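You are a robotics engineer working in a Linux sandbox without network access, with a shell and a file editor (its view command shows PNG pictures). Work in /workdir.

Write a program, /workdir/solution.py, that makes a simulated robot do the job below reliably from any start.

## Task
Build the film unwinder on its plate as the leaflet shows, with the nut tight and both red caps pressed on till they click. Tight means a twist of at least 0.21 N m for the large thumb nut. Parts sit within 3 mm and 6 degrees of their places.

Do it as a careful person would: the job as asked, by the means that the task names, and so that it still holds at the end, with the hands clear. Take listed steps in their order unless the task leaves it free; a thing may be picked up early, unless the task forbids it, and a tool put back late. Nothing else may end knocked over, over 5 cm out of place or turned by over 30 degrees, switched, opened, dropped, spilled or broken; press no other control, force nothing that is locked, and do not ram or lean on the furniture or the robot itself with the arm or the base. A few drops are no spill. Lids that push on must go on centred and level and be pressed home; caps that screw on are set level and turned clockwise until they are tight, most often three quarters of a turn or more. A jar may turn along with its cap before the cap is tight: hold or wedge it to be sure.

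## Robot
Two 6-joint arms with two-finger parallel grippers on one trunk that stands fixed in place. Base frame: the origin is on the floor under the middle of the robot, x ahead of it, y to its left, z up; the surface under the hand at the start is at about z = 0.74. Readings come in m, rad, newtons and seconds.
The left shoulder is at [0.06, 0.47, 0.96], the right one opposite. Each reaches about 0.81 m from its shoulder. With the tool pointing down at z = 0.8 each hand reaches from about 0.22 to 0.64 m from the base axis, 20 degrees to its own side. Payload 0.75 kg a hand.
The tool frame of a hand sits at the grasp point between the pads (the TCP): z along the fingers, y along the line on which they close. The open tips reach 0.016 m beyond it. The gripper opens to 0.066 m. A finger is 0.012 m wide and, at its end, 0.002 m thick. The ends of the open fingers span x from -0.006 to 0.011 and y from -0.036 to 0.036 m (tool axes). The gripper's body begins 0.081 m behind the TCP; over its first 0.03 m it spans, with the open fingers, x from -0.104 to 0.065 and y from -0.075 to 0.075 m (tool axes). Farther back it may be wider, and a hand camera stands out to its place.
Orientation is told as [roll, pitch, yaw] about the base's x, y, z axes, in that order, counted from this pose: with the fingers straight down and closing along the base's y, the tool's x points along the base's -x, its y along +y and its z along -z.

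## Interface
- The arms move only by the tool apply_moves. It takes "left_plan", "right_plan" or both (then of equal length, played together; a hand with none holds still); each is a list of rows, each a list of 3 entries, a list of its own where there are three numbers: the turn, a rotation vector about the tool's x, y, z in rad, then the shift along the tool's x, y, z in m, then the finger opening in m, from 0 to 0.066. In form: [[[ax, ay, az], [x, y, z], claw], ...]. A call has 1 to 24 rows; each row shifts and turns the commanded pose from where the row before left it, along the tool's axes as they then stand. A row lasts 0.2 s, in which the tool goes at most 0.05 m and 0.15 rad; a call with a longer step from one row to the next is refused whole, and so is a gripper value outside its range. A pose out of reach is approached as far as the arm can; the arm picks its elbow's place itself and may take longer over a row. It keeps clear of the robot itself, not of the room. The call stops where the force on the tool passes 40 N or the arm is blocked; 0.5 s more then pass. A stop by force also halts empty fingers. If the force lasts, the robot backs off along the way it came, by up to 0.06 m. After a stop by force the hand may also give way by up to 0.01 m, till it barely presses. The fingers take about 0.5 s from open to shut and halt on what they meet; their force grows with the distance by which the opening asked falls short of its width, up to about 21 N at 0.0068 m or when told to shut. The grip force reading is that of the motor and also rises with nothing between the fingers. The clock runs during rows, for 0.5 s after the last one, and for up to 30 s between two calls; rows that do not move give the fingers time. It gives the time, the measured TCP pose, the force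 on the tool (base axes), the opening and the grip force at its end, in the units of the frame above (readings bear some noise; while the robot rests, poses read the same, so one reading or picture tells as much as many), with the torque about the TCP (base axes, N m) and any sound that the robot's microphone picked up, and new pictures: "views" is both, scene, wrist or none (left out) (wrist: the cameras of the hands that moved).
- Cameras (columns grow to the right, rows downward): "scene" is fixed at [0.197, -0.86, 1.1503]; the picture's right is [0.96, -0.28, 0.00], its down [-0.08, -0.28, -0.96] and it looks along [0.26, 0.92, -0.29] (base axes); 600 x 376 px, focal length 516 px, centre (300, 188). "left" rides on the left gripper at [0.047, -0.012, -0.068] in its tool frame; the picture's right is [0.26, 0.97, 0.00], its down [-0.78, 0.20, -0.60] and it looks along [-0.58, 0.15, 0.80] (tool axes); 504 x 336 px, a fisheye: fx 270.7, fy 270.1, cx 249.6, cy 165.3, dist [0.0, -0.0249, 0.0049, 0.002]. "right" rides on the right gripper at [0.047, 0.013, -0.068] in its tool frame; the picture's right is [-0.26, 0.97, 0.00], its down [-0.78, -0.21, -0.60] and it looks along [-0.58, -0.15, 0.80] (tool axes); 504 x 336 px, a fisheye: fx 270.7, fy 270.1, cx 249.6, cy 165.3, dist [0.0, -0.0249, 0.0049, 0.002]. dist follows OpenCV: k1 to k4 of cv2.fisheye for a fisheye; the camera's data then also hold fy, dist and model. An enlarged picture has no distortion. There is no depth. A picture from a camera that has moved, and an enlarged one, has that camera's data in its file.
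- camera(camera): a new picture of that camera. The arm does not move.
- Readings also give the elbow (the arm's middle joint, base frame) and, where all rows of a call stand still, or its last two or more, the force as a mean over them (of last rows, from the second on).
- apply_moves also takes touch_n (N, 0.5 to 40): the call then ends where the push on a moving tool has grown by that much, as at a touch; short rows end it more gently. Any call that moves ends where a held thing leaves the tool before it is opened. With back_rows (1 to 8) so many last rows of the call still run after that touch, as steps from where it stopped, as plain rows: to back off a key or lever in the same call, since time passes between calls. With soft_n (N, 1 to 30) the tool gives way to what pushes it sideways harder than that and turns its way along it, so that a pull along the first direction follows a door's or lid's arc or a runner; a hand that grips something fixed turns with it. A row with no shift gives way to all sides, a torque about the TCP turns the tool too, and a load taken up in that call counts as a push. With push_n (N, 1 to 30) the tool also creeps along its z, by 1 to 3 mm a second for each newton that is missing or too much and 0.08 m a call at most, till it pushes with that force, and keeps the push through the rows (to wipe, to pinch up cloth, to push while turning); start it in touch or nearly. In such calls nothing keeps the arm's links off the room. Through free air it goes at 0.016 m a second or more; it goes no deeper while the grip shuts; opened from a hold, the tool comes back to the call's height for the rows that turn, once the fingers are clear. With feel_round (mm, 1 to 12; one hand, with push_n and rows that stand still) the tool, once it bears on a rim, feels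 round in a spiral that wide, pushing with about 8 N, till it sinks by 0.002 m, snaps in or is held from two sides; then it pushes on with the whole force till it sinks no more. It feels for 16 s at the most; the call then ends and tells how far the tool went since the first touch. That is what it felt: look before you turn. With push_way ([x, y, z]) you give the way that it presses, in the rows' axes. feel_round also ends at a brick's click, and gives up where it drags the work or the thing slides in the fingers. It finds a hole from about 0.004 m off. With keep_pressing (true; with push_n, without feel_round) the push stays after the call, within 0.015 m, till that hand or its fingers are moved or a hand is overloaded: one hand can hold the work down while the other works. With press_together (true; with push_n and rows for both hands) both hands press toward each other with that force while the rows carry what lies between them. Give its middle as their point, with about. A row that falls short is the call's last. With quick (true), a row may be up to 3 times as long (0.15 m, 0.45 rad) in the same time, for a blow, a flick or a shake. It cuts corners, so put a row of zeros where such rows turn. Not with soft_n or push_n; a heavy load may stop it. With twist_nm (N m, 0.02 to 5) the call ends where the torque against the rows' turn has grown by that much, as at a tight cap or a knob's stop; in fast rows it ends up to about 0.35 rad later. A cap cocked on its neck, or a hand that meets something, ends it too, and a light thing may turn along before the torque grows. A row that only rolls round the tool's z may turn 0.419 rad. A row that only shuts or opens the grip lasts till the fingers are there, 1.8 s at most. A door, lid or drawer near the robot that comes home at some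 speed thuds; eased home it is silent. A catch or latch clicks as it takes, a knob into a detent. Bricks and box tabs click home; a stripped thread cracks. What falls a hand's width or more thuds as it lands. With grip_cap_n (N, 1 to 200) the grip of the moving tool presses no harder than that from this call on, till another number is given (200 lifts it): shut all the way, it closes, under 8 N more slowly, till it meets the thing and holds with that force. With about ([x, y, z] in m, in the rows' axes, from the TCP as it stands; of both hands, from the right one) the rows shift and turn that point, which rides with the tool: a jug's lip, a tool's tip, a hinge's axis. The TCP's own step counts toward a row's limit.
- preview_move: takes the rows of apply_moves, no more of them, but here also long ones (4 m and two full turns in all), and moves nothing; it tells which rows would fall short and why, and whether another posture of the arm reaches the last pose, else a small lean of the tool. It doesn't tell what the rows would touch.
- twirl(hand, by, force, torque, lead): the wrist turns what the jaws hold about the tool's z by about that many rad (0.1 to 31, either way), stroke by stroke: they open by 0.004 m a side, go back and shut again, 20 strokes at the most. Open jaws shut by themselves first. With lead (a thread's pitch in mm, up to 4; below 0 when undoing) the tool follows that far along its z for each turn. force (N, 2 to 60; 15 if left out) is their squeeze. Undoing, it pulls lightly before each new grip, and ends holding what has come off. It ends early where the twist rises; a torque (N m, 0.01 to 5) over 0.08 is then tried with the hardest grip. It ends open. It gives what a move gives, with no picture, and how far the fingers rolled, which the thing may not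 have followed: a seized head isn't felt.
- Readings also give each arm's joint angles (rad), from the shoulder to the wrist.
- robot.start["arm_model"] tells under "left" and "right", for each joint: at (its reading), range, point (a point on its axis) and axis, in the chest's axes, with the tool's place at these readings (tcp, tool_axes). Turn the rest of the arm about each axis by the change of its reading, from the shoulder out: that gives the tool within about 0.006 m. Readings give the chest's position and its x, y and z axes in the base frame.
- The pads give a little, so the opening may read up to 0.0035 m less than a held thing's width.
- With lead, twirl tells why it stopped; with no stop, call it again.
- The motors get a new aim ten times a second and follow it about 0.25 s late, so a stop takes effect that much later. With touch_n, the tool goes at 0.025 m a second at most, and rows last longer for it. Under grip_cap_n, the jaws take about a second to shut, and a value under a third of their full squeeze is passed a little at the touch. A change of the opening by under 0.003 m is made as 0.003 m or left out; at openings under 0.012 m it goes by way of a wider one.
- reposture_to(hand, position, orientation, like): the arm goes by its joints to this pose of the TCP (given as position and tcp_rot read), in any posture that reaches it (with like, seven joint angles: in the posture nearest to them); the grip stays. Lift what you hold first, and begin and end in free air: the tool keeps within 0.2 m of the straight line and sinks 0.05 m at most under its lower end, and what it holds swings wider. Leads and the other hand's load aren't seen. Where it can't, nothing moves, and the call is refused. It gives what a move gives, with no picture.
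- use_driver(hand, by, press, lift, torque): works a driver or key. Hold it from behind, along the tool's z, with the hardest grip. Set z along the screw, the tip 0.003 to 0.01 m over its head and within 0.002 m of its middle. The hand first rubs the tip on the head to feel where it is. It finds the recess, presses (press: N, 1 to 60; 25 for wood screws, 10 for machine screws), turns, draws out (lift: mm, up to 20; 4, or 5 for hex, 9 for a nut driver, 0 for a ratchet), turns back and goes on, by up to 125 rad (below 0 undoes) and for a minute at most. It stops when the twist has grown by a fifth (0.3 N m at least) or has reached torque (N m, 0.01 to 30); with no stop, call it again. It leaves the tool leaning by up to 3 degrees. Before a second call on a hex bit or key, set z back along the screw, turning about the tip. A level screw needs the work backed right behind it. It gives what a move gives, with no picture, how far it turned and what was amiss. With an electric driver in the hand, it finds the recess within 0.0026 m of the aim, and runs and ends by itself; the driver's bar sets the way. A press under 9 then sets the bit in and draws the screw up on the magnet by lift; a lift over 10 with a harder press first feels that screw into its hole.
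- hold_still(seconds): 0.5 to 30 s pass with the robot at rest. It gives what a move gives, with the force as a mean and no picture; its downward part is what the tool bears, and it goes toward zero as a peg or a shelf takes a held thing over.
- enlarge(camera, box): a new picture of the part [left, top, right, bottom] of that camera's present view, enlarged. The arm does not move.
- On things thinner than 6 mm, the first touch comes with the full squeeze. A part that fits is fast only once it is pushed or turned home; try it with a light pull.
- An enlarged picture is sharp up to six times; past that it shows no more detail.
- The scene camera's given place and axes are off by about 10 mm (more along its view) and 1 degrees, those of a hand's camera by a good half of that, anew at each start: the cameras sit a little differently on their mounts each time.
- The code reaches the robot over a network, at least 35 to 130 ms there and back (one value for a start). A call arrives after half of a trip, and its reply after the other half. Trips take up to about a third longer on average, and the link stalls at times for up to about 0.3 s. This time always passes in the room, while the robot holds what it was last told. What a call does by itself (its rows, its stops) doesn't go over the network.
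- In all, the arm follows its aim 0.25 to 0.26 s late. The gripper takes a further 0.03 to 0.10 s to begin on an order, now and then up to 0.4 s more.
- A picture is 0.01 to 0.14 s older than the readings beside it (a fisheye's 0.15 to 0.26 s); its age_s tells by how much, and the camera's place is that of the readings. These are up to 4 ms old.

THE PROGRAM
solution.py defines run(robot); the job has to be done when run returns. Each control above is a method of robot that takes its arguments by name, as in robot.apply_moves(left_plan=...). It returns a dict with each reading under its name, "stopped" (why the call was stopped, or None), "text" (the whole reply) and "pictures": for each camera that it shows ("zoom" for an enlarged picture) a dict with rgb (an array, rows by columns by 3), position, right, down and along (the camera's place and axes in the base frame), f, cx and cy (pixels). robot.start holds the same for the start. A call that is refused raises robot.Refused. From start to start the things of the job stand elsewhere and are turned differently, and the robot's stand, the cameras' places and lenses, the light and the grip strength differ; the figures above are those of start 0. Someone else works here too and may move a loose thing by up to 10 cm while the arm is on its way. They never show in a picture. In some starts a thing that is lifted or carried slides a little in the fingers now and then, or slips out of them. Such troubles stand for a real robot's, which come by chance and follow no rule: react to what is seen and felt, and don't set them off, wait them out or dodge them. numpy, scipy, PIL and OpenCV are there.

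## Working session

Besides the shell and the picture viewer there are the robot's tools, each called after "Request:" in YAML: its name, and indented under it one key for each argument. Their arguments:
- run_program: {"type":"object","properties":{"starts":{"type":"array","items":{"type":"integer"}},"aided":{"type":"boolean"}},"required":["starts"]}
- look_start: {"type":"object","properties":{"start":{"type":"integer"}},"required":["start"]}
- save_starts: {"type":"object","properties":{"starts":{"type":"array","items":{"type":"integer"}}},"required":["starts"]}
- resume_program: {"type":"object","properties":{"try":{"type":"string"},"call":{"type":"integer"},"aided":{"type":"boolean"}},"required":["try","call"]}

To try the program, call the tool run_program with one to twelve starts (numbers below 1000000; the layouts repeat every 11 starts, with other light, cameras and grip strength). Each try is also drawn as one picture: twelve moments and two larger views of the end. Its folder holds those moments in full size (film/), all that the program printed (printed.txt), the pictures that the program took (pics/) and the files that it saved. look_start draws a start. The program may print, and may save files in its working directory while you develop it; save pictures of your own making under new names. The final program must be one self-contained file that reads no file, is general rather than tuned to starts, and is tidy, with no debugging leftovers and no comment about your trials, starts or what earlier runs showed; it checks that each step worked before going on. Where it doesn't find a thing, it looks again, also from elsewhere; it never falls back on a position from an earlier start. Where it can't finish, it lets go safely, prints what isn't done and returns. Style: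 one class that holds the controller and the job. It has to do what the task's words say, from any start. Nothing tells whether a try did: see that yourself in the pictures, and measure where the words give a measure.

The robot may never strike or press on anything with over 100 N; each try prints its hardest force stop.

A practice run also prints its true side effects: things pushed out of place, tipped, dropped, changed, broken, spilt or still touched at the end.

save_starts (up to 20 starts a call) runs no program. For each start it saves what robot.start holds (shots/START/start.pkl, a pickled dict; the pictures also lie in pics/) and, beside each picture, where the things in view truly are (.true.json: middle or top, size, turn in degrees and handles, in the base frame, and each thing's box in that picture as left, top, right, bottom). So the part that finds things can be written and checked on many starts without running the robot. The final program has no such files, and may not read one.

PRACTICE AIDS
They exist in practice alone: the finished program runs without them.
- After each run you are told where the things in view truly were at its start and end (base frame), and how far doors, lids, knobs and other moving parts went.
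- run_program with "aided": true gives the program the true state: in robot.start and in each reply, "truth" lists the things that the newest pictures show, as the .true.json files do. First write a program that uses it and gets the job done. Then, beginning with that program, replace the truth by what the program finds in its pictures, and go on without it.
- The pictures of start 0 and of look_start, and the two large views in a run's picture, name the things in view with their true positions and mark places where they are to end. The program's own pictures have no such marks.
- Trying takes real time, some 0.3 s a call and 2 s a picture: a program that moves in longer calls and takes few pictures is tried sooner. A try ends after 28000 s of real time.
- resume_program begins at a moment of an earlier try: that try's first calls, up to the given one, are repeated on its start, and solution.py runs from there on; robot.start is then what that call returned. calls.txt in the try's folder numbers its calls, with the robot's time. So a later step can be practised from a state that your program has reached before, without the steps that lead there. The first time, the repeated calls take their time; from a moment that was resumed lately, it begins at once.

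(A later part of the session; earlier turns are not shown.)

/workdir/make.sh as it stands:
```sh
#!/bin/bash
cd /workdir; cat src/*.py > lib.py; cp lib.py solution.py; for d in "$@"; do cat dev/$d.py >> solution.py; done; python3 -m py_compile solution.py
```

```bash
cd /workdir; rm dev/resume.txt; sed -n 1,75p runs/031_start1111/log.txt | cut -c1-200
```

```text
ADVANCE 262 thumb nut
[262-262 t=260] plan  ('thumb nut', 'right', [0.08, 0.0, 0.47, 0.9, 1.2], None)
      g 263 r to [487.6 -72.2 870. ] miss [-0.2 -0.5  3.8  3.5 -3.6 -0. ] lead [ -0.3 -51.1  23.    2.9 -14.8  -6.5] q3 0.78 F [-0.6 -0.5 -4.8] edges [-43.8   1.7]
      g 264 r to [ 369.5 -105.7  870. ] miss [-1.5  2.  -3.2 -4.3  9.6 -1.9] lead [  7.6 -31.9  13.2   3.6 -10.5  -3.1] q3 1.54 F [ 7.3  8.8 -1.2] edges [-39.7   1.7]
    fit 266 thumb nut share 1.00 n 72 moved [-3.1  0.6 -0.5 -2.3  1.4 -0. ] tilt [1.4 2.3]
[264-266 t=263] measure  
      g 267 r to [371.5 -98.6 799.9] miss [ -0.7  -1.7  -5.6 -12.6   0.    8.6] lead [  5.8  12.4  12.7  -1.2 -12.3   2.1] q3 1.55 F [1.6 0.7 2.7] edges [-39.7   5.4]
      c 268 ask [-0.5 -1.5 -9.3] got [ -0.8  -2.9 -11. ] at [-112.4    9.6   31. ] F [-0.9 -2.2  1.7] lead [  5.1   7.2  16.1   1.1 -19.1  -1.9] w 45.1
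[267-268 t=266] settle True [ 0.1  1.  -2.6  7.5 -1.9 -3.6]
    fit 270 thumb nut share 1.00 n 72 moved [-0.   0.3 -0.  -4.5  3.3 -0. ] tilt [3.3 4.5]
[268-270 t=267] measure  
      c 271 ask [ 0.1  1.  -7. ] got [-0.5  2.2 -5.7] at [-113.    11.9   24.9] F [0.9 1.2 3.3] lead [  3.    7.9  18.    3.4 -21.1  -0.8] w 45.1
      c 272 ask [ 0.5 -0.8 -2.4] got [ 0.9 -0.1 -2.3] at [-112.2   11.8   22.6] F [0.5 2.  3.4] lead [ -3.1   7.1  20.1   3.5 -20.8  -9.3] w 45.1
[270-272 t=269] settle True [-0.2 -0.8 -2.2  1.   3.   0.2]
      c 273 ask [-0.1 -0.5 -6. ] got [-0.  -0.5 -6.4] at [-112.2   11.3   16.2] F [1.6 2.5 3.5] lead [ -3.7   5.4  21.6   9.7 -21.7 -10.8] w 45.1
      c 274 ask [-0.1 -0.2 -6. ] got [ 0.2 -0.4 -6. ] at [-112.    10.8   10.2] F [0.1 2.2 3.5] lead [ -1.1   8.8  14.3   3.9 -11.3  -1.5] w 45.1
      c 275 ask [-0.2  0.1 -6. ] got [-1.1 -1.9 -7.1] at [-113.1    8.9    3.1] F [-5.2 -6.7  2.7] lead [  3.5   7.4   4.8   2.8 -16.7   0.5] w 45.1
      c 276 ask [ 0.5  1.2 -3.4] got [ 1.4  2.4 -2.8] at [-111.8   11.4    0.3] F [-2.9 -3.8  3.7] lead [  3.1   7.6   6.5   7.7 -12.9  -7.2] w 45.1
      c 277 ask [-0.4 -0.2 -2. ] got [ 0.5  0.7 -1.4] at [-111.2   12.    -1.1] F [-0.5 -2.   3.1] lead [  3.4   9.1   5.3   7.6  -6.3 -11. ] w 45.1
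      c 278 ask [-0.7 -0.6 -1.5] got [-2.3 -1.1 -2.6] at [-113.5   10.9   -3.7] F [-6.  -6.8  1. ] lead [ 1.7  6.6  6.1  6.8 -6.8 -8.4] w 45.1
[272-278 t=274] lower True [ 1.2  0.1  0.1  2.8 -2.8 -2.6]
[278-279 t=274] settle True [ 1.  -0.2 -0.2  3.5 -2.  -9.5]
[279-280 t=276] grip  width 28.8 force 32.6
      g 281 r to [371.4 -97.7 852.8] miss [ 0.6  1.2 -2.   1.   7.2  3.5] lead [  0.5 -30.4   2.2   6.9  -3.4  -9. ] q3 1.52 F [ 1.2 -0.9 -5.6] edges [-36.4   7.1]
      g 282 r to [485.3 -73.  852.8] miss [-0.  -2.5  1.3 -2.6 -4.7  3.1] lead [ -5.5  -5.4  21.6   6.  -11.9 -12.2] q3 0.80 F [-12.3 -11.2  -1.2] edges [-36.4   2.7]
      c 283 ask [ 0.1 -2.  -2.4] got [-0.6 -2.4 -6. ] at [-0.7 35.2 77. ] F [12.5 11.5 -1.9] lead [ -5.4 -44.8  39.7   0.9 -25.7 -12.5] w 28.8
[282-283 t=280] settle True [  0.7  -0.2   1.    6.2 -10.1   0.9]
    plate 285 right share 0.83 n 113 moved [-0.2  0.4  0.1  0.1 -1.7 -0.1]
    fit 287 thumb nut share 1.00 n 72 moved [ 0.2  0.2  0.1 -8.  -4.2 -0. ] tilt [ 6.6 14.5]
[285-287 t=282] gauge True 
[287-287 t=282] settle True [ 0.3  0.5  0.9 14.4 -6.   1.1]
      c 288 ask [ 0.1  0.2 -2.5] got [-0.9 -0.5 -6.6] at [-1.2 34.  70.4] F [13.3 14.1 -1.2] lead [ -4.9 -47.6  31.2   5.9 -20.8 -12. ] w 28.8
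      c 289 ask [ 0.6  0.5 -2.5] got [ 0.7 -0.4 -3.1] at [-0.5 33.6 67.3] F [14.8 13.9 -1.1] lead [ -1.2 -48.4  30.4  -0.6 -21.9  -4.7] w 28.8
      c 290 ask [ 0.2  0.7 -2.5] got [ 0.1  0.5 -3. ] at [-0.3 34.1 64.3] F [2.7 2.4 3. ] lead [  0.6   0.9  26.5   2.8 -18.5  -1.9] w 28.6
      c 291 ask [ 0.2  0.4 -2.4] got [ 0.3  0.2 -0.7] at [ 0.  34.3 63.6] F [ 7.3  6.1 12. ] lead [ -2.5   2.8  28.5   4.6 -22.5  -3.1] w 28.3
[287-292 t=287] lower False [ 0.1  0.7 -4.1  1.1 -1.3  1.4]
[287-292 t=287] work_down True ('thumb nut', array([-0.1, 34.3, 63.6]))
[281-292 t=287] thread_on  
      c 293 ask [0.1 0.4 0.5] got [-0.1 -0.1  0. ] at [-0.2 34.2 63.6] F [-14.  -13.8   2.9] lead [  1.4  -2.9  22.2   1.8 -21.6  -0.8] w 28.3
      c 294 ask [ 0.1  0.5 -0.8] got [ 0.  0. -0.] at [-0.2 34.3 63.6] F [11.  10.9  2.7] lead [  2.2 -31.5  29.    0.9 -22.9   4.3] w 28.3
      c 295 ask [ 0.1  0.4 -0.8] got [-0.1  0.1  0. ] at [-0.2 34.3 63.6] F [ 2.6  2.6 -2.1] lead [  3.4 -27.1  23.2  -1.8 -20.3   4.9] w 28.3
      c 296 ask [ 0.2  0.4 -1.5] got [ 0.2  0.1 -0.2] at [-0.1 34.4 63.4] F [-8.7 -8.3  6.7] lead [  4.    4.7  18.   -2.  -17.9   5.7] w 28.3
      c 297 ask [0.  0.4 0.2] got [-0.1 -0.1  0. ] at [-0.1 34.3 63.5] F [-5.8 -5.9  6.3] lead [  4.7   2.7  13.5  -2.7 -17.8   8.7] w 28.3
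      c 298 ask [0.1 0.4 0.1] got [ 0.3  0.3 -0.3] at [ 0.2 34.6 63.2] F [ 0.6 -0.4 10.5] lead [  3.7   2.5  12.7   1.6 -21.5   7.1] w 28.3
      c 299 ask [-0.1  0.3  1.1] got [-0.1 -0.1  0. ] at [ 0.1 34.5 63.2] F [-10.7 -11.    2. ] lead [  3.4   1.8  10.5   3.8 -14.2   2.5] w 28.3
      c 300 ask [-0.1  0.3 -1. ] got [0.1 0.1 0. ] at [ 0.2 34.5 63.2] F [-16.1 -17.6   4.6] lead [  4.2   4.    9.7   2.8 -20.    6.5] w 28.3
      c 301 ask [-0.1  0.3 -0.4] got [ 0.  -0.  -0.1] at [ 0.2 34.5 63.1] F [-15.8 -17.1   3.7] lead [  5.1   1.9  14.8   2.  -20.9   6.2] w 28.3
[292-301 t=294] start_nut  
[301-302 t=296] let_go  
      g 303 r to [485.8 -75.2 860.5] miss [ 1.2 -0.9  7.7  7.2 -8.   1.1] lead [  1.5 -48.9  20.2   3.1 -12.8  -4.7] q3 0.82 F [ 0.4 -1.1 -5.1] edges [-38.    2.4]
    fit 305 thumb nut share 0.96 n 69 moved [-0.2 -0.2  0.4 -2.1 15.1  0. ] tilt [15.1  2.1]
[303-305 t=299] inspect True ('thumb nut', array([-0.2, 34.8, 63.9]))
ADVANCE 305 thumb nut
stroke {'hand': 'right', 'lean': np.float64(0.15), 'first': np.float64(2.4), 'last': np.float64(-0.9), 'merit': np.float64(2.06)}
      g 306 r to [484.8 -74.3 870. ] miss [-0.  -0.3  4.4  0.   0.   0.4] lead [  1.2 -42.1   7.3   3.3  -1.2  -5.7] q3 0.80 F [ 0.6 -1.  -4. ] edges [-39.4   2.4]
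      g 307 r to [489.8 -79.4 879.2] miss [ 0.6 -1.1  0.4  0.1 -8.6  4.5] lead [ -3.6 -11.   31.5   1.6 -17.7 -13.2] q3 0.54 F [-15.3 -11.1  -1.7] edges [-39.4  -2.3]
    fit 309 thumb nut share 1.00 n 72 moved [ -1.2  -0.1  -0.4   0.6 -14.2  -0. ] tilt [0.9 1.5]
[307-309 t=306] measure  
      g 310 r to [483.3 -74.8 871.7] miss [-1.2  0.5  9.6 13.2 -5.6 -0.3] lead [  0.9 -30.5  45.1   4.7 -24.6  -9.2] q3 0.60 F [10.4  7.8  1.4] edges [-39.4  -2.3]
[310-310 t=307] settle True [-1.1  0.7  1.7 13.2 -5.6 -0.3]
    fit 312 thumb nut share 0.22 n 16 moved [ 1.7 -2.3 -2.5  2.1  5.1 -0. ] tilt [ 5.1 -2.1]
    fit 312 thumb nut share 1.00 n 72 moved [-0.1 -0.  -0.   0.1 -4.3 -0. ] tilt [-4.3 -0.1]
[310-312 t=308] measure  
      c 313 ask [-0.9  0.5 -3.6] got [ -3.9  -0.7 -14.3] at [-6.2 34.9 84.2] F [16.2 13.5 -1.4] lead [  0.4 -47.3  27.7   4.6 -14.1  -7.6] w 45.1
      c 314 ask [2.3 1.1 6.6] got [1.9 0.9 7.2] at [-4.3 35.8 91.4] F [16.4 14.  -0.1] lead [  0.6 -41.7  18.5  -0.2  -9.   -6.6] w 45.1
[312-314 t=310] settle True [ 0.9  0.5  1.1  2.5 -2.9 -3.4]
      c 315 ask [ 0.6  0.3 -6. ] got [ 0.9  0.8 -3.9] at [-3.4 36.5 87.5] F [-14.3 -11.6  -0.6] lead [  0.1 -14.2  43.    1.1 -28.   -8.2] w 45.1
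      c 316 ask [ 0.  -0.2 -6. ] got [ 0.9  0.5 -4.1] at [-2.6 37.  83.4] F [3.4 3.  2.5] lead [  0.8 -14.3  49.2  -0.5 -30.   -8.7] w 45.1
      c 317 ask [-0.5 -0.5 -6. ] got [ -2.3  -2.2 -10.8] at [-4.9 34.8 72.6] F [6.6 4.9 2.3] lead [  0.9 -12.1  28.7  -0.7 -19.2  -7.2] w 45.1
      c 318 ask [ 0.9  0.8 -2.1] got [0.2 0.2 0.1] at [-4.7 35.  72.7] F [-12.7 -10.8   0.9] lead [  0.7  -7.6  27.1  -0.  -24.5  -8. ] w 45.1
      c 319 ask [ 0.8  0.7 -2.1] got [3.4 2.9 0.6] at [-1.3 38.  73.3] F [-1.7 -2.1  2.1] lead [  0.6 -13.2  39.   -0.1 -28.3  -8.5] w 45.1
      c 320 ask [-1.3 -1.  -2.4] got [-2.6 -2.4 -8.2] at [-3.9 35.5 65.1] F [12.9 11.1 -0.6] lead [  1.  -40.4  33.5  -0.5 -19.2  -8.6] w 45.1
[314-320 t=315] lower True [ 0.5  0.7  3.4  4.5 -3.5 -0.5]
      c 321 ask [0.4 0.6 2.7] got [0.  0.  0.2] at [-3.9 35.5 65.3] F [ 5.1  3.4 -2.2] lead [  1.  -44.7  33.9   4.3 -19.7  -8.7] w 45.1
      c 322 ask [0.4 0.6 2.5] got [-0.4  0.7  0.4] at [-4.3 36.2 65.7] F [12.5 10.  -1.4] lead [  0.9 -46.2  29.3   1.6 -15.8  -7.1] w 45.1
```

```bash
cd /workdir; ls dev/resume.txt 2>&1; mkdir -p bak/src_032; cp src/* bak/src_032/; ./make.sh log; rm -rf runs/024_* runs/025_*; df -h . | tail -1
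```

```text
ls: cannot access 'dev/resume.txt': No such file or directory
/dev/vda        252G  4.0G   78G   5% /
```

Request:
run_program:
  starts: [2001,2002,2003,2004,2005,2006,2007,2008,2009,2010,2011,2012]

```text
start 2001: the program ran to its end; ended at 819 s after 727 calls; force stops 0; side effects: none; picture: runs/032_start2001/film.png
truly, at the start (base frame, m): brake washer middle [0.648, -0.139, 0.744], turned 5.0 degrees; roll hub middle [0.372, -0.259, 0.756], turned -97.0 degrees; guard film roll middle [0.306, 0.059, 0.755], turned 111.0 degrees; clamp disc middle [0.41, -0.114, 0.747], turned -60.0 degrees; black guide roller middle [0.505, -0.245, 0.762], turned -79.0 degrees; white guide roller middle [0.272, -0.209, 0.762], turned -142.0 degrees; large thumb nut middle [0.469, 0.017, 0.747], turned -141.0 degrees; red end cap middle [0.421, 0.08, 0.747], turned 132.0 degrees; red end cap middle [0.319, -0.09, 0.747], turned -132.0 degrees; yellow lead middle [0.376, 0.179, 0.743]; yellow plug middle [0.501, 0.157, 0.746], turned 90.0 degrees; blue lead middle [0.376, 0.267, 0.743]; yellow plug middle [0.501, 0.201, 0.746], turned 90.0 degrees; blue plug middle [0.501, 0.245, 0.746], turned 90.0 degrees; red tape gun middle [0.459, -0.421, 0.769], turned 10.0 degrees
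truly, at the end (base frame, m): roll hub middle [0.53, -0.07, 0.772], turned -10.0 degrees; guard film roll middle [0.53, -0.07, 0.774], turned 80.0 degrees; clamp disc middle [0.531, -0.07, 0.796], turned -62.0 degrees; black guide roller middle [0.497, -0.167, 0.77], turned -70.0 degrees; white guide roller middle [0.562, -0.167, 0.77], turned -160.0 degrees; large thumb nut middle [0.53, -0.07, 0.81], turned -149.0 degrees; red end cap middle [0.497, -0.167, 0.801], turned 63.0 degrees; red end cap middle [0.563, -0.167, 0.801], turned -151.0 degrees; red lead middle [0.376, 0.355, 0.743]; blue lead middle [0.376, 0.267, 0.743]; red tape gun middle [0.459, -0.421, 0.769], turned 10.0 degrees; yellow lead middle [0.376, 0.179, 0.743]; brown carton left bottom flap middle [0.33, -0.585, 0.748], turned to 0.0 degrees (shut 90.0, open 0.0); red plug middle [0.501, 0.377, 0.746], turned 90.0 degrees; red plug middle [0.501, 0.333, 0.746], turned 90.0 degrees; white plug middle [0.501, 0.421, 0.746], turned 90.0 degrees
truly, parts that move: brown carton left bottom flap turns from 90 (shut) to 0 (open) degrees: 0 at the start, 0 to 0 on the way, 0 at the end; brown carton left wall turns from 90 (shut) to 0 (open) degrees: 2 at the start, 2 to 2 on the way, 2 at the end; brown carton left top flap turns from 90 (shut) to 0 (open) degrees: 0 at the start, 0 to 0 on the way, 0 at the end
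724 The film unwinder is built.

start 2002: the program ran to its end; ended at 793 s after 702 calls; force stops 0; side effects: none; picture: runs/032_start2002/film.png
truly, at the start (base frame, m): brake washer middle [0.625, -0.157, 0.744], turned 161.0 degrees; roll hub middle [0.28, -0.224, 0.756], turned -105.0 degrees; guard film roll middle [0.322, 0.089, 0.755], turned -88.0 degrees; clamp disc middle [0.248, -0.064, 0.747], turned -46.0 degrees; black guide roller middle [0.474, -0.236, 0.762], turned -136.0 degrees; white guide roller middle [0.625, -0.224, 0.762], turned -103.0 degrees; large thumb nut middle [0.367, -0.096, 0.747], turned 87.0 degrees; red end cap middle [0.524, -0.284, 0.747], turned -118.0 degrees; red end cap middle [0.606, -0.048, 0.747], turned -148.0 degrees; yellow lead middle [0.326, 0.179, 0.743]; yellow plug middle [0.451, 0.157, 0.746], turned 90.0 degrees; red tape gun middle [0.409, -0.421, 0.769], turned 10.0 degrees; yellow plug middle [0.451, 0.201, 0.746], turned 90.0 degrees; blue plug middle [0.451, 0.245, 0.746], turned 90.0 degrees; blue lead middle [0.326, 0.267, 0.743]; blue plug middle [0.451, 0.289, 0.746], turned 90.0 degrees
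truly, at the end (base frame, m): roll hub middle [0.481, -0.07, 0.772], turned -43.0 degrees; guard film roll middle [0.481, -0.069, 0.774], turned -94.0 degrees; clamp disc middle [0.48, -0.07, 0.796], turned -71.0 degrees; black guide roller middle [0.448, -0.167, 0.77], turned -128.0 degrees; white guide roller middle [0.514, -0.167, 0.77], turned -69.0 degrees; large thumb nut middle [0.48, -0.07, 0.81], turned 69.0 degrees; red end cap middle [0.513, -0.167, 0.801], turned -102.0 degrees; red end cap middle [0.447, -0.167, 0.801], turned 127.0 degrees; red lead middle [0.326, 0.355, 0.743]; blue lead middle [0.326, 0.267, 0.743]; red tape gun middle [0.409, -0.421, 0.769], turned 10.0 degrees; red plug middle [0.451, 0.333, 0.746], turned 90.0 degrees; red plug middle [0.451, 0.377, 0.746], turned 90.0 degrees; yellow lead middle [0.326, 0.179, 0.743]; blue plug middle [0.451, 0.289, 0.746], turned 90.0 degrees; white plug middle [0.451, 0.421, 0.746], turned 90.0 degrees
truly, parts that move: brown carton left bottom flap turns from 90 (shut) to 0 (open) degrees: 0 at the start, 0 to 0 on the way, 0 at the end; brown carton left wall turns from 90 (shut) to 0 (open) degrees: 2 at the start, 2 to 2 on the way, 2 at the end; brown carton left top flap turns from 90 (shut) to 0 (open) degrees: 0 at the start, 0 to 0 on the way, 0 at the end
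117 Mishap: the roll hub is not where it was seen.
699 The film unwinder is built.

start 2003: the program ran to its end; ended at 862 s after 760 calls; force stops 0; side effects: none; picture: runs/032_start2003/film.png
truly, at the start (base frame, m): brake washer middle [0.605, 0.219, 0.744], turned 96.0 degrees; roll hub middle [0.314, -0.094, 0.756], turned -85.0 degrees; guard film roll middle [0.386, 0.209, 0.755], turned 17.0 degrees; clamp disc middle [0.326, 0.041, 0.747], turned 85.0 degrees; black guide roller middle [0.515, -0.081, 0.762], turned -125.0 degrees; white guide roller middle [0.587, -0.134, 0.762], turned 42.0 degrees; large thumb nut middle [0.412, 0.06, 0.747], turned -45.0 degrees; red end cap middle [0.63, 0.087, 0.747], turned -104.0 degrees; red end cap middle [0.441, -0.051, 0.747], turned -60.0 degrees; red tape gun middle [0.459, -0.271, 0.769], turned 10.0 degrees; yellow lead middle [0.376, 0.329, 0.743]; yellow plug middle [0.501, 0.307, 0.746], turned 90.0 degrees; yellow plug middle [0.501, 0.351, 0.746], turned 90.0 degrees; blue lead middle [0.376, 0.417, 0.743]; brown carton left bottom flap middle [0.33, -0.435, 0.748], turned to 0.0 degrees (shut 90.0, open 0.0); brown carton left wall middle [0.405, -0.435, 0.748], turned to 2.0 degrees (shut 90.0, open 0.0)
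truly, at the end (base frame, m): brake washer middle [0.531, 0.08, 0.752], turned 36.0 degrees; roll hub middle [0.53, 0.081, 0.772], turned -61.0 degrees; guard film roll middle [0.531, 0.081, 0.774], turned -18.0 degrees; clamp disc middle [0.53, 0.079, 0.796], turned 102.0 degrees; black guide roller middle [0.497, -0.017, 0.77], turned -124.0 degrees; white guide roller middle [0.564, -0.017, 0.77], turned 102.0 degrees; large thumb nut middle [0.53, 0.08, 0.81], turned -20.0 degrees; red end cap middle [0.497, -0.017, 0.801], turned -35.0 degrees; red end cap middle [0.563, -0.017, 0.801], turned -8.0 degrees; brown carton left bottom flap middle [0.33, -0.435, 0.748], turned to 0.0 degrees (shut 90.0, open 0.0); yellow lead middle [0.376, 0.329, 0.743]; brown carton front bottom flap middle [0.326, -0.465, 0.742], turned to 0.0 degrees (shut 90.0, open 0.0); blue lead middle [0.376, 0.417, 0.743]; brown carton left wall middle [0.405, -0.435, 0.748], turned to 2.0 degrees (shut 90.0, open 0.0); brown carton middle [0.405, -0.465, 0.742], turned -90.0 degrees; red tape gun middle [0.459, -0.271, 0.769], turned 10.0 degrees
truly, parts that move: brown carton left bottom flap turns from 90 (shut) to 0 (open) degrees: 0 at the start, 0 to 0 on the way, 0 at the end; brown carton left wall turns from 90 (shut) to 0 (open) degrees: 2 at the start, 2 to 2 on the way, 2 at the end; brown carton front bottom flap turns from 90 (shut) to 0 (open) degrees: 0 at the start, 0 to 0 on the way, 0 at the end; brown carton left top flap turns from 90 (shut) to 0 (open) degrees: 0 at the start, 0 to 0 on the way, 0 at the end; brown carton back bottom flap turns from 90 (shut) to 0 (open) degrees: 0 at the start, 0 to 0 on the way, 0 at the end
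757 The film unwinder is built.

start 2004: the program ran to its end; ended at 817 s after 726 calls; force stops 0; side effects: none; picture: runs/032_start2004/film.png
truly, at the start (base frame, m): brake washer middle [0.302, -0.053, 0.744], turned 84.0 degrees; roll hub middle [0.318, -0.261, 0.756], turned -88.0 degrees; guard film roll middle [0.334, 0.071, 0.755], turned -61.0 degrees; clamp disc middle [0.507, 0.069, 0.747], turned -151.0 degrees; black guide roller middle [0.344, -0.154, 0.762], turned -97.0 degrees; white guide roller middle [0.369, -0.097, 0.762], turned -70.0 degrees; large thumb nut middle [0.514, -0.272, 0.747], turned 14.0 degrees; red end cap middle [0.616, -0.184, 0.747], turned 154.0 degrees; red end cap middle [0.587, -0.117, 0.747], turned 85.0 degrees; yellow lead middle [0.326, 0.179, 0.743]; yellow plug middle [0.451, 0.157, 0.746], turned 90.0 degrees; yellow plug middle [0.451, 0.201, 0.746], turned 90.0 degrees; red tape gun middle [0.409, -0.421, 0.769], turned 10.0 degrees; blue lead middle [0.326, 0.267, 0.743]; blue plug middle [0.451, 0.245, 0.746], turned 90.0 degrees; blue plug middle [0.451, 0.289, 0.746], turned 90.0 degrees
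truly, at the end (base frame, m): brake washer middle [0.48, -0.07, 0.752], turned 66.0 degrees; roll hub middle [0.481, -0.07, 0.772], turned -79.0 degrees; guard film roll middle [0.482, -0.07, 0.774], turned -78.0 degrees; clamp disc middle [0.481, -0.07, 0.796], turned -161.0 degrees; black guide roller middle [0.447, -0.167, 0.77], turned -114.0 degrees; white guide roller middle [0.513, -0.167, 0.77], turned -87.0 degrees; large thumb nut middle [0.48, -0.07, 0.81], turned 22.0 degrees; red end cap middle [0.447, -0.167, 0.801], turned -180.0 degrees; red end cap middle [0.513, -0.167, 0.801], turned 93.0 degrees; red lead middle [0.326, 0.355, 0.743]; blue lead middle [0.326, 0.267, 0.743]; red tape gun middle [0.409, -0.421, 0.769], turned 10.0 degrees; yellow lead middle [0.326, 0.179, 0.743]; red plug middle [0.451, 0.333, 0.746], turned 90.0 degrees; red plug middle [0.451, 0.377, 0.746], turned 90.0 degrees; blue plug middle [0.451, 0.289, 0.746], turned 90.0 degrees
truly, parts that move: brown carton left bottom flap turns from 90 (shut) to 0 (open) degrees: 0 at the start, 0 to 0 on the way, 0 at the end; brown carton left wall turns from 90 (shut) to 0 (open) degrees: 2 at the start, 2 to 2 on the way, 2 at the end; brown carton left top flap turns from 90 (shut) to 0 (open) degrees: 0 at the start, 0 to 0 on the way, 0 at the end
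231 Mishap: the clamp disc is not where it was seen.
723 The film unwinder is built.

start 2005: the program ran to its end; ended at 965 s after 839 calls; force stops 0; side effects: none; picture: runs/032_start2005/film.png
truly, at the start (base frame, m): brake washer middle [0.608, -0.058, 0.744], turned 115.0 degrees; roll hub middle [0.324, -0.2, 0.756], turned -88.0 degrees; guard film roll middle [0.321, 0.085, 0.755], turned -180.0 degrees; clamp disc middle [0.291, -0.048, 0.747], turned 150.0 degrees; black guide roller middle [0.466, -0.212, 0.762], turned -1.0 degrees; white guide roller middle [0.605, -0.289, 0.762], turned 0.0 degrees; large thumb nut middle [0.592, -0.167, 0.747], turned -163.0 degrees; red end cap middle [0.551, 0.15, 0.747], turned 108.0 degrees; red end cap middle [0.507, 0.142, 0.747], turned 76.0 degrees; red tape gun middle [0.409, -0.371, 0.769], turned 10.0 degrees; yellow lead middle [0.326, 0.229, 0.743]; yellow plug middle [0.451, 0.207, 0.746], turned 90.0 degrees; yellow plug middle [0.451, 0.251, 0.746], turned 90.0 degrees; blue lead middle [0.326, 0.317, 0.743]; blue plug middle [0.451, 0.295, 0.746], turned 90.0 degrees; blue plug middle [0.451, 0.339, 0.746], turned 90.0 degrees
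truly, at the end (base frame, m): roll hub middle [0.481, -0.02, 0.772], turned -155.0 degrees; guard film roll middle [0.48, -0.02, 0.774], turned 156.0 degrees; clamp disc middle [0.481, -0.02, 0.796], turned 131.0 degrees; black guide roller middle [0.448, -0.117, 0.77], turned 7.0 degrees; white guide roller middle [0.514, -0.117, 0.77], turned 18.0 degrees; large thumb nut middle [0.48, -0.02, 0.81], turned -156.0 degrees; red end cap middle [0.447, -0.117, 0.801], turned 18.0 degrees; red end cap middle [0.513, -0.117, 0.801], turned -8.0 degrees; blue lead middle [0.326, 0.317, 0.743]; red lead middle [0.326, 0.405, 0.743]; red tape gun middle [0.409, -0.371, 0.769], turned 10.0 degrees; yellow lead middle [0.326, 0.229, 0.743]; brown carton left bottom flap middle [0.28, -0.535, 0.748], turned to 0.0 degrees (shut 90.0, open 0.0); blue plug middle [0.451, 0.339, 0.746], turned 90.0 degrees; red plug middle [0.451, 0.383, 0.746], turned 90.0 degrees; blue plug middle [0.451, 0.295, 0.746], turned 90.0 degrees
truly, parts that move: brown carton left bottom flap turns from 90 (shut) to 0 (open) degrees: 0 at the start, 0 to 0 on the way, 0 at the end; brown carton left wall turns from 90 (shut) to 0 (open) degrees: 2 at the start, 2 to 2 on the way, 2 at the end; brown carton left top flap turns from 90 (shut) to 0 (open) degrees: 0 at the start, 0 to 0 on the way, 0 at the end; brown carton front bottom flap turns from 90 (shut) to 0 (open) degrees: 0 at the start, 0 to 0 on the way, 0 at the end
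836 The film unwinder is built.

start 2006: the program ran to its end; ended at 801 s after 679 calls; force stops 0; side effects: none; picture: runs/032_start2006/film.png
truly, at the start (base frame, m): brake washer middle [0.214, -0.134, 0.744], turned -169.0 degrees; roll hub middle [0.311, -0.288, 0.756], turned -145.0 degrees; guard film roll middle [0.315, 0.017, 0.755], turned -127.0 degrees; clamp disc middle [0.318, -0.136, 0.747], turned -34.0 degrees; black guide roller middle [0.594, -0.138, 0.762], turned 55.0 degrees; white guide roller middle [0.431, -0.008, 0.762], turned -2.0 degrees; large thumb nut middle [0.601, -0.224, 0.747], turned -117.0 degrees; red end cap middle [0.556, -0.323, 0.747], turned -91.0 degrees; red end cap middle [0.595, -0.346, 0.747], turned 45.0 degrees; yellow lead middle [0.326, 0.129, 0.743]; yellow plug middle [0.451, 0.107, 0.746], turned 90.0 degrees; red tape gun middle [0.409, -0.471, 0.769], turned 10.0 degrees; yellow plug middle [0.451, 0.151, 0.746], turned 90.0 degrees; blue lead middle [0.326, 0.217, 0.743]; blue plug middle [0.451, 0.195, 0.746], turned 90.0 degrees; blue plug middle [0.451, 0.239, 0.746], turned 90.0 degrees
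truly, at the end (base frame, m): brake washer middle [0.48, -0.12, 0.752], turned -56.0 degrees; roll hub middle [0.48, -0.12, 0.772], turned -135.0 degrees; guard film roll middle [0.479, -0.121, 0.774], turned -155.0 degrees; clamp disc middle [0.48, -0.121, 0.796], turned -43.0 degrees; black guide roller middle [0.447, -0.217, 0.77], turned 101.0 degrees; white guide roller middle [0.513, -0.216, 0.77], turned -28.0 degrees; large thumb nut middle [0.48, -0.12, 0.81], turned -97.0 degrees; red end cap middle [0.447, -0.217, 0.801], turned -31.0 degrees; red end cap middle [0.513, -0.217, 0.801], turned 88.0 degrees; red lead middle [0.326, 0.305, 0.743]; blue lead middle [0.326, 0.217, 0.743]; red tape gun middle [0.409, -0.471, 0.769], turned 10.0 degrees; white plug middle [0.451, 0.371, 0.746], turned 90.0 degrees; red plug middle [0.451, 0.327, 0.746], turned 90.0 degrees; red plug middle [0.451, 0.283, 0.746], turned 90.0 degrees; blue plug middle [0.451, 0.239, 0.746], turned 90.0 degrees
676 The film unwinder is built.

start 2007: the program ran to its end; ended at 810 s after 684 calls; force stops 0; side effects: none; picture: runs/032_start2007/film.png
truly, at the start (base frame, m): brake washer middle [0.537, 0.033, 0.744], turned -77.0 degrees; roll hub middle [0.281, -0.255, 0.756], turned 80.0 degrees; guard film roll middle [0.323, 0.079, 0.755], turned -94.0 degrees; clamp disc middle [0.278, -0.118, 0.747], turned -156.0 degrees; black guide roller middle [0.321, -0.008, 0.762], turned 78.0 degrees; white guide roller middle [0.484, -0.299, 0.762], turned 29.0 degrees; large thumb nut middle [0.583, -0.062, 0.747], turned -56.0 degrees; red end cap middle [0.394, -0.083, 0.747], turned 139.0 degrees; red end cap middle [0.409, -0.268, 0.747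], turned -51.0 degrees; yellow lead middle [0.326, 0.179, 0.743]; yellow plug middle [0.451, 0.157, 0.746], turned 90.0 degrees; yellow plug middle [0.451, 0.201, 0.746], turned 90.0 degrees; blue lead middle [0.326, 0.267, 0.743]; blue plug middle [0.451, 0.245, 0.746], turned 90.0 degrees; blue plug middle [0.451, 0.289, 0.746], turned 90.0 degrees; red lead middle [0.326, 0.355, 0.743]
truly, at the end (base frame, m): brake washer middle [0.481, -0.07, 0.752], turned -86.0 degrees; roll hub middle [0.479, -0.07, 0.772], turned 79.0 degrees; guard film roll middle [0.48, -0.07, 0.774], turned -119.0 degrees; clamp disc middle [0.479, -0.07, 0.796], turned 179.0 degrees; black guide roller middle [0.447, -0.166, 0.77], turned 52.0 degrees; white guide roller middle [0.513, -0.166, 0.77], turned 81.0 degrees; large thumb nut middle [0.48, -0.07, 0.81], turned -68.0 degrees; red end cap middle [0.513, -0.167, 0.801], turned 149.0 degrees; red end cap middle [0.447, -0.167, 0.801], turned -42.0 degrees; red lead middle [0.326, 0.355, 0.743]; blue lead middle [0.326, 0.267, 0.743]; red tape gun middle [0.409, -0.421, 0.769], turned 10.0 degrees; yellow lead middle [0.326, 0.179, 0.743]; red plug middle [0.451, 0.333, 0.746], turned 90.0 degrees; red plug middle [0.451, 0.377, 0.746], turned 90.0 degrees; blue plug middle [0.451, 0.289, 0.746], turned 90.0 degrees
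truly, parts that move: brown carton left bottom flap turns from 90 (shut) to 0 (open) degrees: 0 at the start, 0 to 0 on the way, 0 at the end; brown carton left wall turns from 90 (shut) to 0 (open) degrees: 2 at the start, 2 to 2 on the way, 2 at the end; brown carton left top flap turns from 90 (shut) to 0 (open) degrees: 0 at the start, 0 to 0 on the way, 0 at the end
681 The film unwinder is built.

start 2008: the program ran to its end; ended at 746 s after 690 calls; force stops 0; side effects: none; picture: runs/032_start2008/film.png
truly, at the start (base frame, m): brake washer middle [0.445, -0.154, 0.744], turned -165.0 degrees; roll hub middle [0.335, -0.287, 0.756], turned 96.0 degrees; guard film roll middle [0.314, 0.02, 0.755], turned -119.0 degrees; clamp disc middle [0.333, -0.137, 0.747], turned 108.0 degrees; black guide roller middle [0.562, 0.002, 0.762], turned 99.0 degrees; white guide roller middle [0.442, -0.335, 0.762], turned 60.0 degrees; large thumb nut middle [0.649, -0.236, 0.747], turned 131.0 degrees; red end cap middle [0.434, -0.232, 0.747], turned -77.0 degrees; red end cap middle [0.62, -0.18, 0.747], turned 100.0 degrees; yellow lead middle [0.376, 0.129, 0.743]; blue lead middle [0.376, 0.217, 0.743]; yellow plug middle [0.501, 0.107, 0.746], turned 90.0 degrees; yellow plug middle [0.501, 0.151, 0.746], turned 90.0 degrees; blue plug middle [0.501, 0.195, 0.746], turned 90.0 degrees; red tape gun middle [0.459, -0.471, 0.769], turned 10.0 degrees; red lead middle [0.376, 0.305, 0.743]
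truly, at the end (base frame, m): brake washer middle [0.53, -0.119, 0.752], turned -139.0 degrees; roll hub middle [0.53, -0.119, 0.772], turned 97.0 degrees; guard film roll middle [0.529, -0.12, 0.774], turned -152.0 degrees; clamp disc middle [0.53, -0.119, 0.796], turned 90.0 degrees; black guide roller middle [0.497, -0.216, 0.77], turned 150.0 degrees; white guide roller middle [0.563, -0.216, 0.77], turned 69.0 degrees; large thumb nut middle [0.53, -0.12, 0.81], turned 133.0 degrees; red end cap middle [0.563, -0.217, 0.801], turned -86.0 degrees; red end cap middle [0.497, -0.217, 0.801], turned 115.0 degrees; red lead middle [0.376, 0.305, 0.743]; blue lead middle [0.376, 0.217, 0.743]; red tape gun middle [0.459, -0.471, 0.769], turned 10.0 degrees; red plug middle [0.501, 0.327, 0.746], turned 90.0 degrees; white plug middle [0.501, 0.371, 0.746], turned 90.0 degrees; red plug middle [0.501, 0.283, 0.746], turned 90.0 degrees; yellow lead middle [0.376, 0.129, 0.743]
truly, parts that move: brown carton left bottom flap turns from 90 (shut) to 0 (open) degrees: 0 at the start, 0 to 0 on the way, 0 at the end; brown carton left wall turns from 90 (shut) to 0 (open) degrees: 2 at the start, 2 to 2 on the way, 2 at the end; brown carton left top flap turns from 90 (shut) to 0 (open) degrees: 0 at the start, 0 to 0 on the way, 0 at the end; brown carton front top flap turns from 90 (shut) to 0 (open) degrees: 0 at the start, 0 to 0 on the way, 0 at the end
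687 The film unwinder is built.

start 2009: the program ran to its end; ended at 863 s after 720 calls; force stops 0; side effects: none; picture: runs/032_start2009/film.png
truly, at the start (base frame, m): brake washer middle [0.555, 0.226, 0.744], turned 171.0 degrees; roll hub middle [0.322, -0.11, 0.756], turned 178.0 degrees; guard film roll middle [0.339, 0.222, 0.755], turned -103.0 degrees; clamp disc middle [0.365, 0.028, 0.747], turned -82.0 degrees; black guide roller middle [0.464, 0.167, 0.762], turned -61.0 degrees; white guide roller middle [0.563, -0.122, 0.762], turned 123.0 degrees; large thumb nut middle [0.624, 0.106, 0.747], turned -106.0 degrees; red end cap middle [0.404, -0.065, 0.747], turned -33.0 degrees; red end cap middle [0.479, -0.116, 0.747], turned -99.0 degrees; red tape gun middle [0.459, -0.271, 0.769], turned 10.0 degrees; yellow lead middle [0.376, 0.329, 0.743]; blue lead middle [0.376, 0.417, 0.743]; yellow plug middle [0.501, 0.307, 0.746], turned 90.0 degrees; yellow plug middle [0.501, 0.351, 0.746], turned 90.0 degrees; blue plug middle [0.501, 0.395, 0.746], turned 90.0 degrees; blue plug middle [0.501, 0.439, 0.746], turned 90.0 degrees
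truly, at the end (base frame, m): brake washer middle [0.53, 0.08, 0.752], turned 134.0 degrees; roll hub middle [0.53, 0.08, 0.772], turned -156.0 degrees; guard film roll middle [0.53, 0.079, 0.774], turned -52.0 degrees; clamp disc middle [0.529, 0.08, 0.796], turned -73.0 degrees; black guide roller middle [0.498, -0.017, 0.77], turned -130.0 degrees; white guide roller middle [0.563, -0.016, 0.77], turned -178.0 degrees; large thumb nut middle [0.53, 0.08, 0.81], turned -48.0 degrees; red end cap middle [0.563, -0.017, 0.801], turned 19.0 degrees; red end cap middle [0.497, -0.017, 0.801], turned -57.0 degrees; brown carton left bottom flap middle [0.33, -0.435, 0.748], turned to 0.0 degrees (shut 90.0, open 0.0); yellow lead middle [0.376, 0.329, 0.743]; brown carton front bottom flap middle [0.326, -0.465, 0.742], turned to 0.0 degrees (shut 90.0, open 0.0); blue lead middle [0.376, 0.417, 0.743]; brown carton left wall middle [0.405, -0.435, 0.748], turned to 2.0 degrees (shut 90.0, open 0.0); red lead middle [0.376, 0.505, 0.743]; red tape gun middle [0.459, -0.271, 0.769], turned 10.0 degrees
truly, parts that move: brown carton left bottom flap turns from 90 (shut) to 0 (open) degrees: 0 at the start, 0 to 0 on the way, 0 at the end; brown carton left wall turns from 90 (shut) to 0 (open) degrees: 2 at the start, 2 to 2 on the way, 2 at the end; brown carton left top flap turns from 90 (shut) to 0 (open) degrees: 0 at the start, 0 to 0 on the way, 0 at the end; brown carton front bottom flap turns from 90 (shut) to 0 (open) degrees: 0 at the start, 0 to 0 on the way, 0 at the end; brown carton back bottom flap turns from 90 (shut) to 0 (open) degrees: 0 at the start, 0 to 0 on the way, 0 at the end
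60 Mishap: the brake washer is not where it was seen.
717 The film unwinder is built.

start 2010: the program ran to its end; ended at 784 s after 708 calls; force stops 0; side effects: none; picture: runs/032_start2010/film.png
truly, at the start (base frame, m): brake washer middle [0.44, -0.259, 0.744], turned -57.0 degrees; roll hub middle [0.333, -0.249, 0.756], turned 10.0 degrees; guard film roll middle [0.315, 0.035, 0.755], turned -89.0 degrees; clamp disc middle [0.279, -0.119, 0.747], turned -4.0 degrees; black guide roller middle [0.578, -0.254, 0.762], turned -31.0 degrees; white guide roller middle [0.52, 0.03, 0.762], turned -19.0 degrees; large thumb nut middle [0.614, -0.179, 0.747], turned 96.0 degrees; red end cap middle [0.603, 0.061, 0.747], turned -168.0 degrees; red end cap middle [0.597, -0.089, 0.747], turned 30.0 degrees; yellow lead middle [0.326, 0.179, 0.743]; yellow plug middle [0.451, 0.157, 0.746], turned 90.0 degrees; yellow plug middle [0.451, 0.201, 0.746], turned 90.0 degrees; red tape gun middle [0.409, -0.421, 0.769], turned 10.0 degrees; blue plug middle [0.451, 0.245, 0.746], turned 90.0 degrees; blue lead middle [0.326, 0.267, 0.743]; blue plug middle [0.451, 0.289, 0.746], turned 90.0 degrees
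truly, at the end (base frame, m): brake washer middle [0.48, -0.07, 0.752], turned -40.0 degrees; roll hub middle [0.48, -0.07, 0.772], turned 21.0 degrees; guard film roll middle [0.479, -0.071, 0.774], turned -98.0 degrees; clamp disc middle [0.48, -0.069, 0.796], turned -22.0 degrees; black guide roller middle [0.447, -0.167, 0.77], turned -22.0 degrees; white guide roller middle [0.514, -0.167, 0.77], turned -79.0 degrees; large thumb nut middle [0.48, -0.07, 0.81], turned 128.0 degrees; red end cap middle [0.447, -0.167, 0.801], turned 132.0 degrees; red end cap middle [0.513, -0.167, 0.801], turned -13.0 degrees; red lead middle [0.326, 0.355, 0.743]; blue lead middle [0.326, 0.267, 0.743]; red tape gun middle [0.409, -0.421, 0.769], turned 10.0 degrees; yellow lead middle [0.326, 0.179, 0.743]; red plug middle [0.451, 0.333, 0.746], turned 90.0 degrees; red plug middle [0.451, 0.377, 0.746], turned 90.0 degrees; blue plug middle [0.451, 0.289, 0.746], turned 90.0 degrees
truly, parts that move: brown carton left bottom flap turns from 90 (shut) to 0 (open) degrees: 0 at the start, 0 to 0 on the way, 0 at the end; brown carton left wall turns from 90 (shut) to 0 (open) degrees: 2 at the start, 2 to 2 on the way, 2 at the end; brown carton front bottom flap turns from 90 (shut) to 0 (open) degrees: 0 at the start, 0 to 0 on the way, 0 at the end
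705 The film unwinder is built.

start 2011: the program ran to its end; ended at 945 s after 796 calls; force stops 0; side effects: none; picture: runs/032_start2011/film.png
truly, at the start (base frame, m): brake washer middle [0.424, 0.032, 0.744], turned -34.0 degrees; roll hub middle [0.324, -0.214, 0.756], turned -90.0 degrees; guard film roll middle [0.327, 0.106, 0.755], turned -92.0 degrees; clamp disc middle [0.361, -0.072, 0.747], turned 7.0 degrees; black guide roller middle [0.486, 0.09, 0.762], turned 97.0 degrees; white guide roller middle [0.473, -0.221, 0.762], turned 107.0 degrees; large thumb nut middle [0.52, 0.16, 0.747], turned 76.0 degrees; red end cap middle [0.437, 0.128, 0.747], turned 168.0 degrees; red end cap middle [0.554, -0.215, 0.747], turned 167.0 degrees; yellow lead middle [0.376, 0.229, 0.743]; blue lead middle [0.376, 0.317, 0.743]; yellow plug middle [0.501, 0.207, 0.746], turned 90.0 degrees; yellow plug middle [0.501, 0.251, 0.746], turned 90.0 degrees; blue plug middle [0.501, 0.295, 0.746], turned 90.0 degrees; red lead middle [0.376, 0.405, 0.743]; blue plug middle [0.501, 0.339, 0.746], turned 90.0 degrees
truly, at the end (base frame, m): brake washer middle [0.53, -0.02, 0.752], turned -84.0 degrees; roll hub middle [0.53, -0.02, 0.772], turned -10.0 degrees; guard film roll middle [0.53, -0.02, 0.774], turned -111.0 degrees; clamp disc middle [0.53, -0.019, 0.796], turned -63.0 degrees; black guide roller middle [0.498, -0.117, 0.77], turned 20.0 degrees; white guide roller middle [0.564, -0.117, 0.77], turned 141.0 degrees; large thumb nut middle [0.53, -0.02, 0.81], turned 11.0 degrees; red end cap middle [0.563, -0.117, 0.801], turned -166.0 degrees; red end cap middle [0.497, -0.117, 0.801], turned 175.0 degrees;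 blue lead middle [0.376, 0.317, 0.743]; red lead middle [0.376, 0.405, 0.743]; yellow lead middle [0.376, 0.229, 0.743]; red tape gun middle [0.459, -0.371, 0.769], turned 10.0 degrees; brown carton left bottom flap middle [0.33, -0.535, 0.748], turned to 0.0 degrees (shut 90.0, open 0.0); brown carton front bottom flap middle [0.326, -0.565, 0.742], turned to 0.0 degrees (shut 90.0, open 0.0); brown carton left wall middle [0.405, -0.535, 0.748], turned to 2.0 degrees (shut 90.0, open 0.0)
truly, parts that move: brown carton left bottom flap turns from 90 (shut) to 0 (open) degrees: 0 at the start, 0 to 0 on the way, 0 at the end; brown carton front bottom flap turns from 90 (shut) to 0 (open) degrees: 0 at the start, 0 to 0 on the way, 0 at the end; brown carton left wall turns from 90 (shut) to 0 (open) degrees: 2 at the start, 2 to 2 on the way, 2 at the end; brown carton left top flap turns from 90 (shut) to 0 (open) degrees: 0 at the start, 0 to 0 on the way, 0 at the end
57 Mishap: the brake washer is not where it was seen.
793 The film unwinder is built.

start 2012: the program ran to its end; ended at 799 s after 688 calls; force stops 0; side effects: none; picture: runs/032_start2012/film.png
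truly, at the start (base frame, m): brake washer middle [0.648, -0.139, 0.744], turned 5.0 degrees; roll hub middle [0.372, -0.259, 0.756], turned -97.0 degrees; guard film roll middle [0.306, 0.059, 0.755], turned 111.0 degrees; clamp disc middle [0.41, -0.114, 0.747], turned -60.0 degrees; black guide roller middle [0.505, -0.245, 0.762], turned -79.0 degrees; white guide roller middle [0.272, -0.209, 0.762], turned -142.0 degrees; large thumb nut middle [0.469, 0.017, 0.747], turned -141.0 degrees; red end cap middle [0.421, 0.08, 0.747], turned 132.0 degrees; red end cap middle [0.319, -0.09, 0.747], turned -132.0 degrees; yellow lead middle [0.376, 0.179, 0.743]; yellow plug middle [0.501, 0.157, 0.746], turned 90.0 degrees; yellow plug middle [0.501, 0.201, 0.746], turned 90.0 degrees; blue lead middle [0.376, 0.267, 0.743]; blue plug middle [0.501, 0.245, 0.746], turned 90.0 degrees; red tape gun middle [0.459, -0.421, 0.769], turned 10.0 degrees; blue plug middle [0.501, 0.289, 0.746], turned 90.0 degrees
truly, at the end (base frame, m): roll hub middle [0.529, -0.07, 0.772], turned -12.0 degrees; guard film roll middle [0.529, -0.07, 0.774], turned 78.0 degrees; clamp disc middle [0.53, -0.07, 0.796], turned -60.0 degrees; black guide roller middle [0.497, -0.168, 0.77], turned -70.0 degrees; white guide roller middle [0.563, -0.167, 0.77], turned -159.0 degrees; large thumb nut middle [0.53, -0.07, 0.81], turned -119.0 degrees; red end cap middle [0.497, -0.167, 0.801], turned 63.0 degrees; red end cap middle [0.563, -0.167, 0.801], turned -151.0 degrees; red lead middle [0.376, 0.355, 0.743]; blue lead middle [0.376, 0.267, 0.743]; red tape gun middle [0.459, -0.421, 0.769], turned 10.0 degrees; yellow lead middle [0.376, 0.179, 0.743]; red plug middle [0.501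, 0.333, 0.746], turned 90.0 degrees; red plug middle [0.501, 0.377, 0.746], turned 90.0 degrees; blue plug middle [0.501, 0.289, 0.746], turned 90.0 degrees; white plug middle [0.501, 0.421, 0.746], turned 90.0 degrees
truly, parts that move: brown carton left bottom flap turns from 90 (shut) to 0 (open) degrees: 0 at the start, 0 to 0 on the way, 0 at the end; brown carton left wall turns from 90 (shut) to 0 (open) degrees: 2 at the start, 2 to 2 on the way, 2 at the end; brown carton left top flap turns from 90 (shut) to 0 (open) degrees: 0 at the start, 0 to 0 on the way, 0 at the end
685 The film unwinder is built.
```

```bash
cd /workdir; for r in runs/032_*; do echo "== $r  pecks $(grep -c ' peck ' $r/log.txt)"; grep -h "wring" $r/log.txt | tail -1 | cut -c1-150; grep -h '!!' $r/log.txt | cut -c1-170 | head -8; done
```

```text
== runs/032_start2001  pecks 0
[510-521 t=636] wring 0.14999999999999858 [-1, 25, 24, 31, 9, 12, 22, 12, 1, 24, 18, 2, 9, 23]
   !! 666 apply_moves {'heard': 'snap'} None
   !! 719 apply_moves {'heard': 'snap'} None
== runs/032_start2002  pecks 0
[483-486 t=600] wring 1.9499999999999975 [5, 1, 1, 6, 4, 7, 7, 2, 7, 33, 35, 15, 26, 38]
   !! 641 apply_moves {'heard': 'snap'} None
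   !! 694 apply_moves {'heard': 'snap'} None
== runs/032_start2003  pecks 1
[528-532 t=647] wring -0.15000000000000124 [-5, -1, -6, -4, 1, 28, 10, 5, 9, 21, 29, 17, 8, 35]
   !! 696 apply_moves {'heard': 'snap'} None
   !! 752 apply_moves {'heard': 'snap'} None
== runs/032_start2004  pecks 1
[488-499 t=615] wring 0.5999999999999981 [4, 0, 11, -1, 1, 0, 8, 5, 0, 17, 8, 27, 36, 47]
   !! 666 apply_moves {'heard': 'snap'} None
   !! 718 apply_moves {'heard': 'snap'} None
== runs/032_start2005  pecks 2
[541-554 t=691] wring -1.3322676295501878e-15 [1, 4, 24, 10, 7, 18, 21, 10, 2, 26, 9, 3, 14, 22]
   !! 764 apply_moves {'heard': 'snap'} None
   !! 831 apply_moves {'heard': 'snap'} None
== runs/032_start2006  pecks 1
[456-468 t=600] wring 0.5999999999999983 [8, 8, 1, 9, 8, 1, 5, 4, 30, 35, 25, 11, 10, 40]
   !! 625 apply_moves {'heard': 'snap'} None
   !! 671 apply_moves {'heard': 'snap'} None
== runs/032_start2007  pecks 0
[457-476 t=614] wring -0.45000000000000107 [4, 0, 1, 4, 1, 1, 4, 1, 3, -2, 22, 34, 33, 42]
   !! 630 apply_moves {'heard': 'snap'} None
   !! 675 apply_moves {'heard': 'snap'} None
== runs/032_start2008  pecks 0
[465-469 t=558] wring 1.4999999999999978 [2, 1, 1, 1, -1, 7, 4, 0, 7, 12, 4, 28, 31, 42]
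   !! 629 apply_moves {'heard': 'snap'} None
   !! 682 apply_moves {'heard': 'snap'} None
== runs/032_start2009  pecks 1
[492-503 t=643] wring -1.2000000000000006 [-3, -4, -1, 0, -1, -1, 2, 0, -2, -1, 4, 27, 30, 35]
   !! 664 apply_moves {'heard': 'snap'} None
   !! 712 apply_moves {'heard': 'snap'} None
== runs/032_start2010  pecks 1
[455-468 t=567] wring 0.2999999999999985 [6, 1, 0, -2, 1, 1, 1, 0, 0, 33, 29, 15, 6, 40]
   !! 631 apply_moves {'heard': 'snap'} None
   !! 700 apply_moves {'heard': 'snap'} None
== runs/032_start2011  pecks 0
[568-569 t=728] wring 1.3499999999999979 [6, 0, -1, -5, 0, -2, 22, 13, 8, 36, 38, 24, -1, 29]
   !! 735 apply_moves {'heard': 'snap'} None
   !! 788 apply_moves {'heard': 'snap'} None
== runs/032_start2012  pecks 0
[465-479 t=605] wring -0.30000000000000115 [-4, -2, -1, 0, -8, 3, 0, -6, -7, 27, 29, 23, 16, 42]
   !! 630 apply_moves {'heard': 'snap'} None
   !! 680 apply_moves {'heard': 'snap'} None
```

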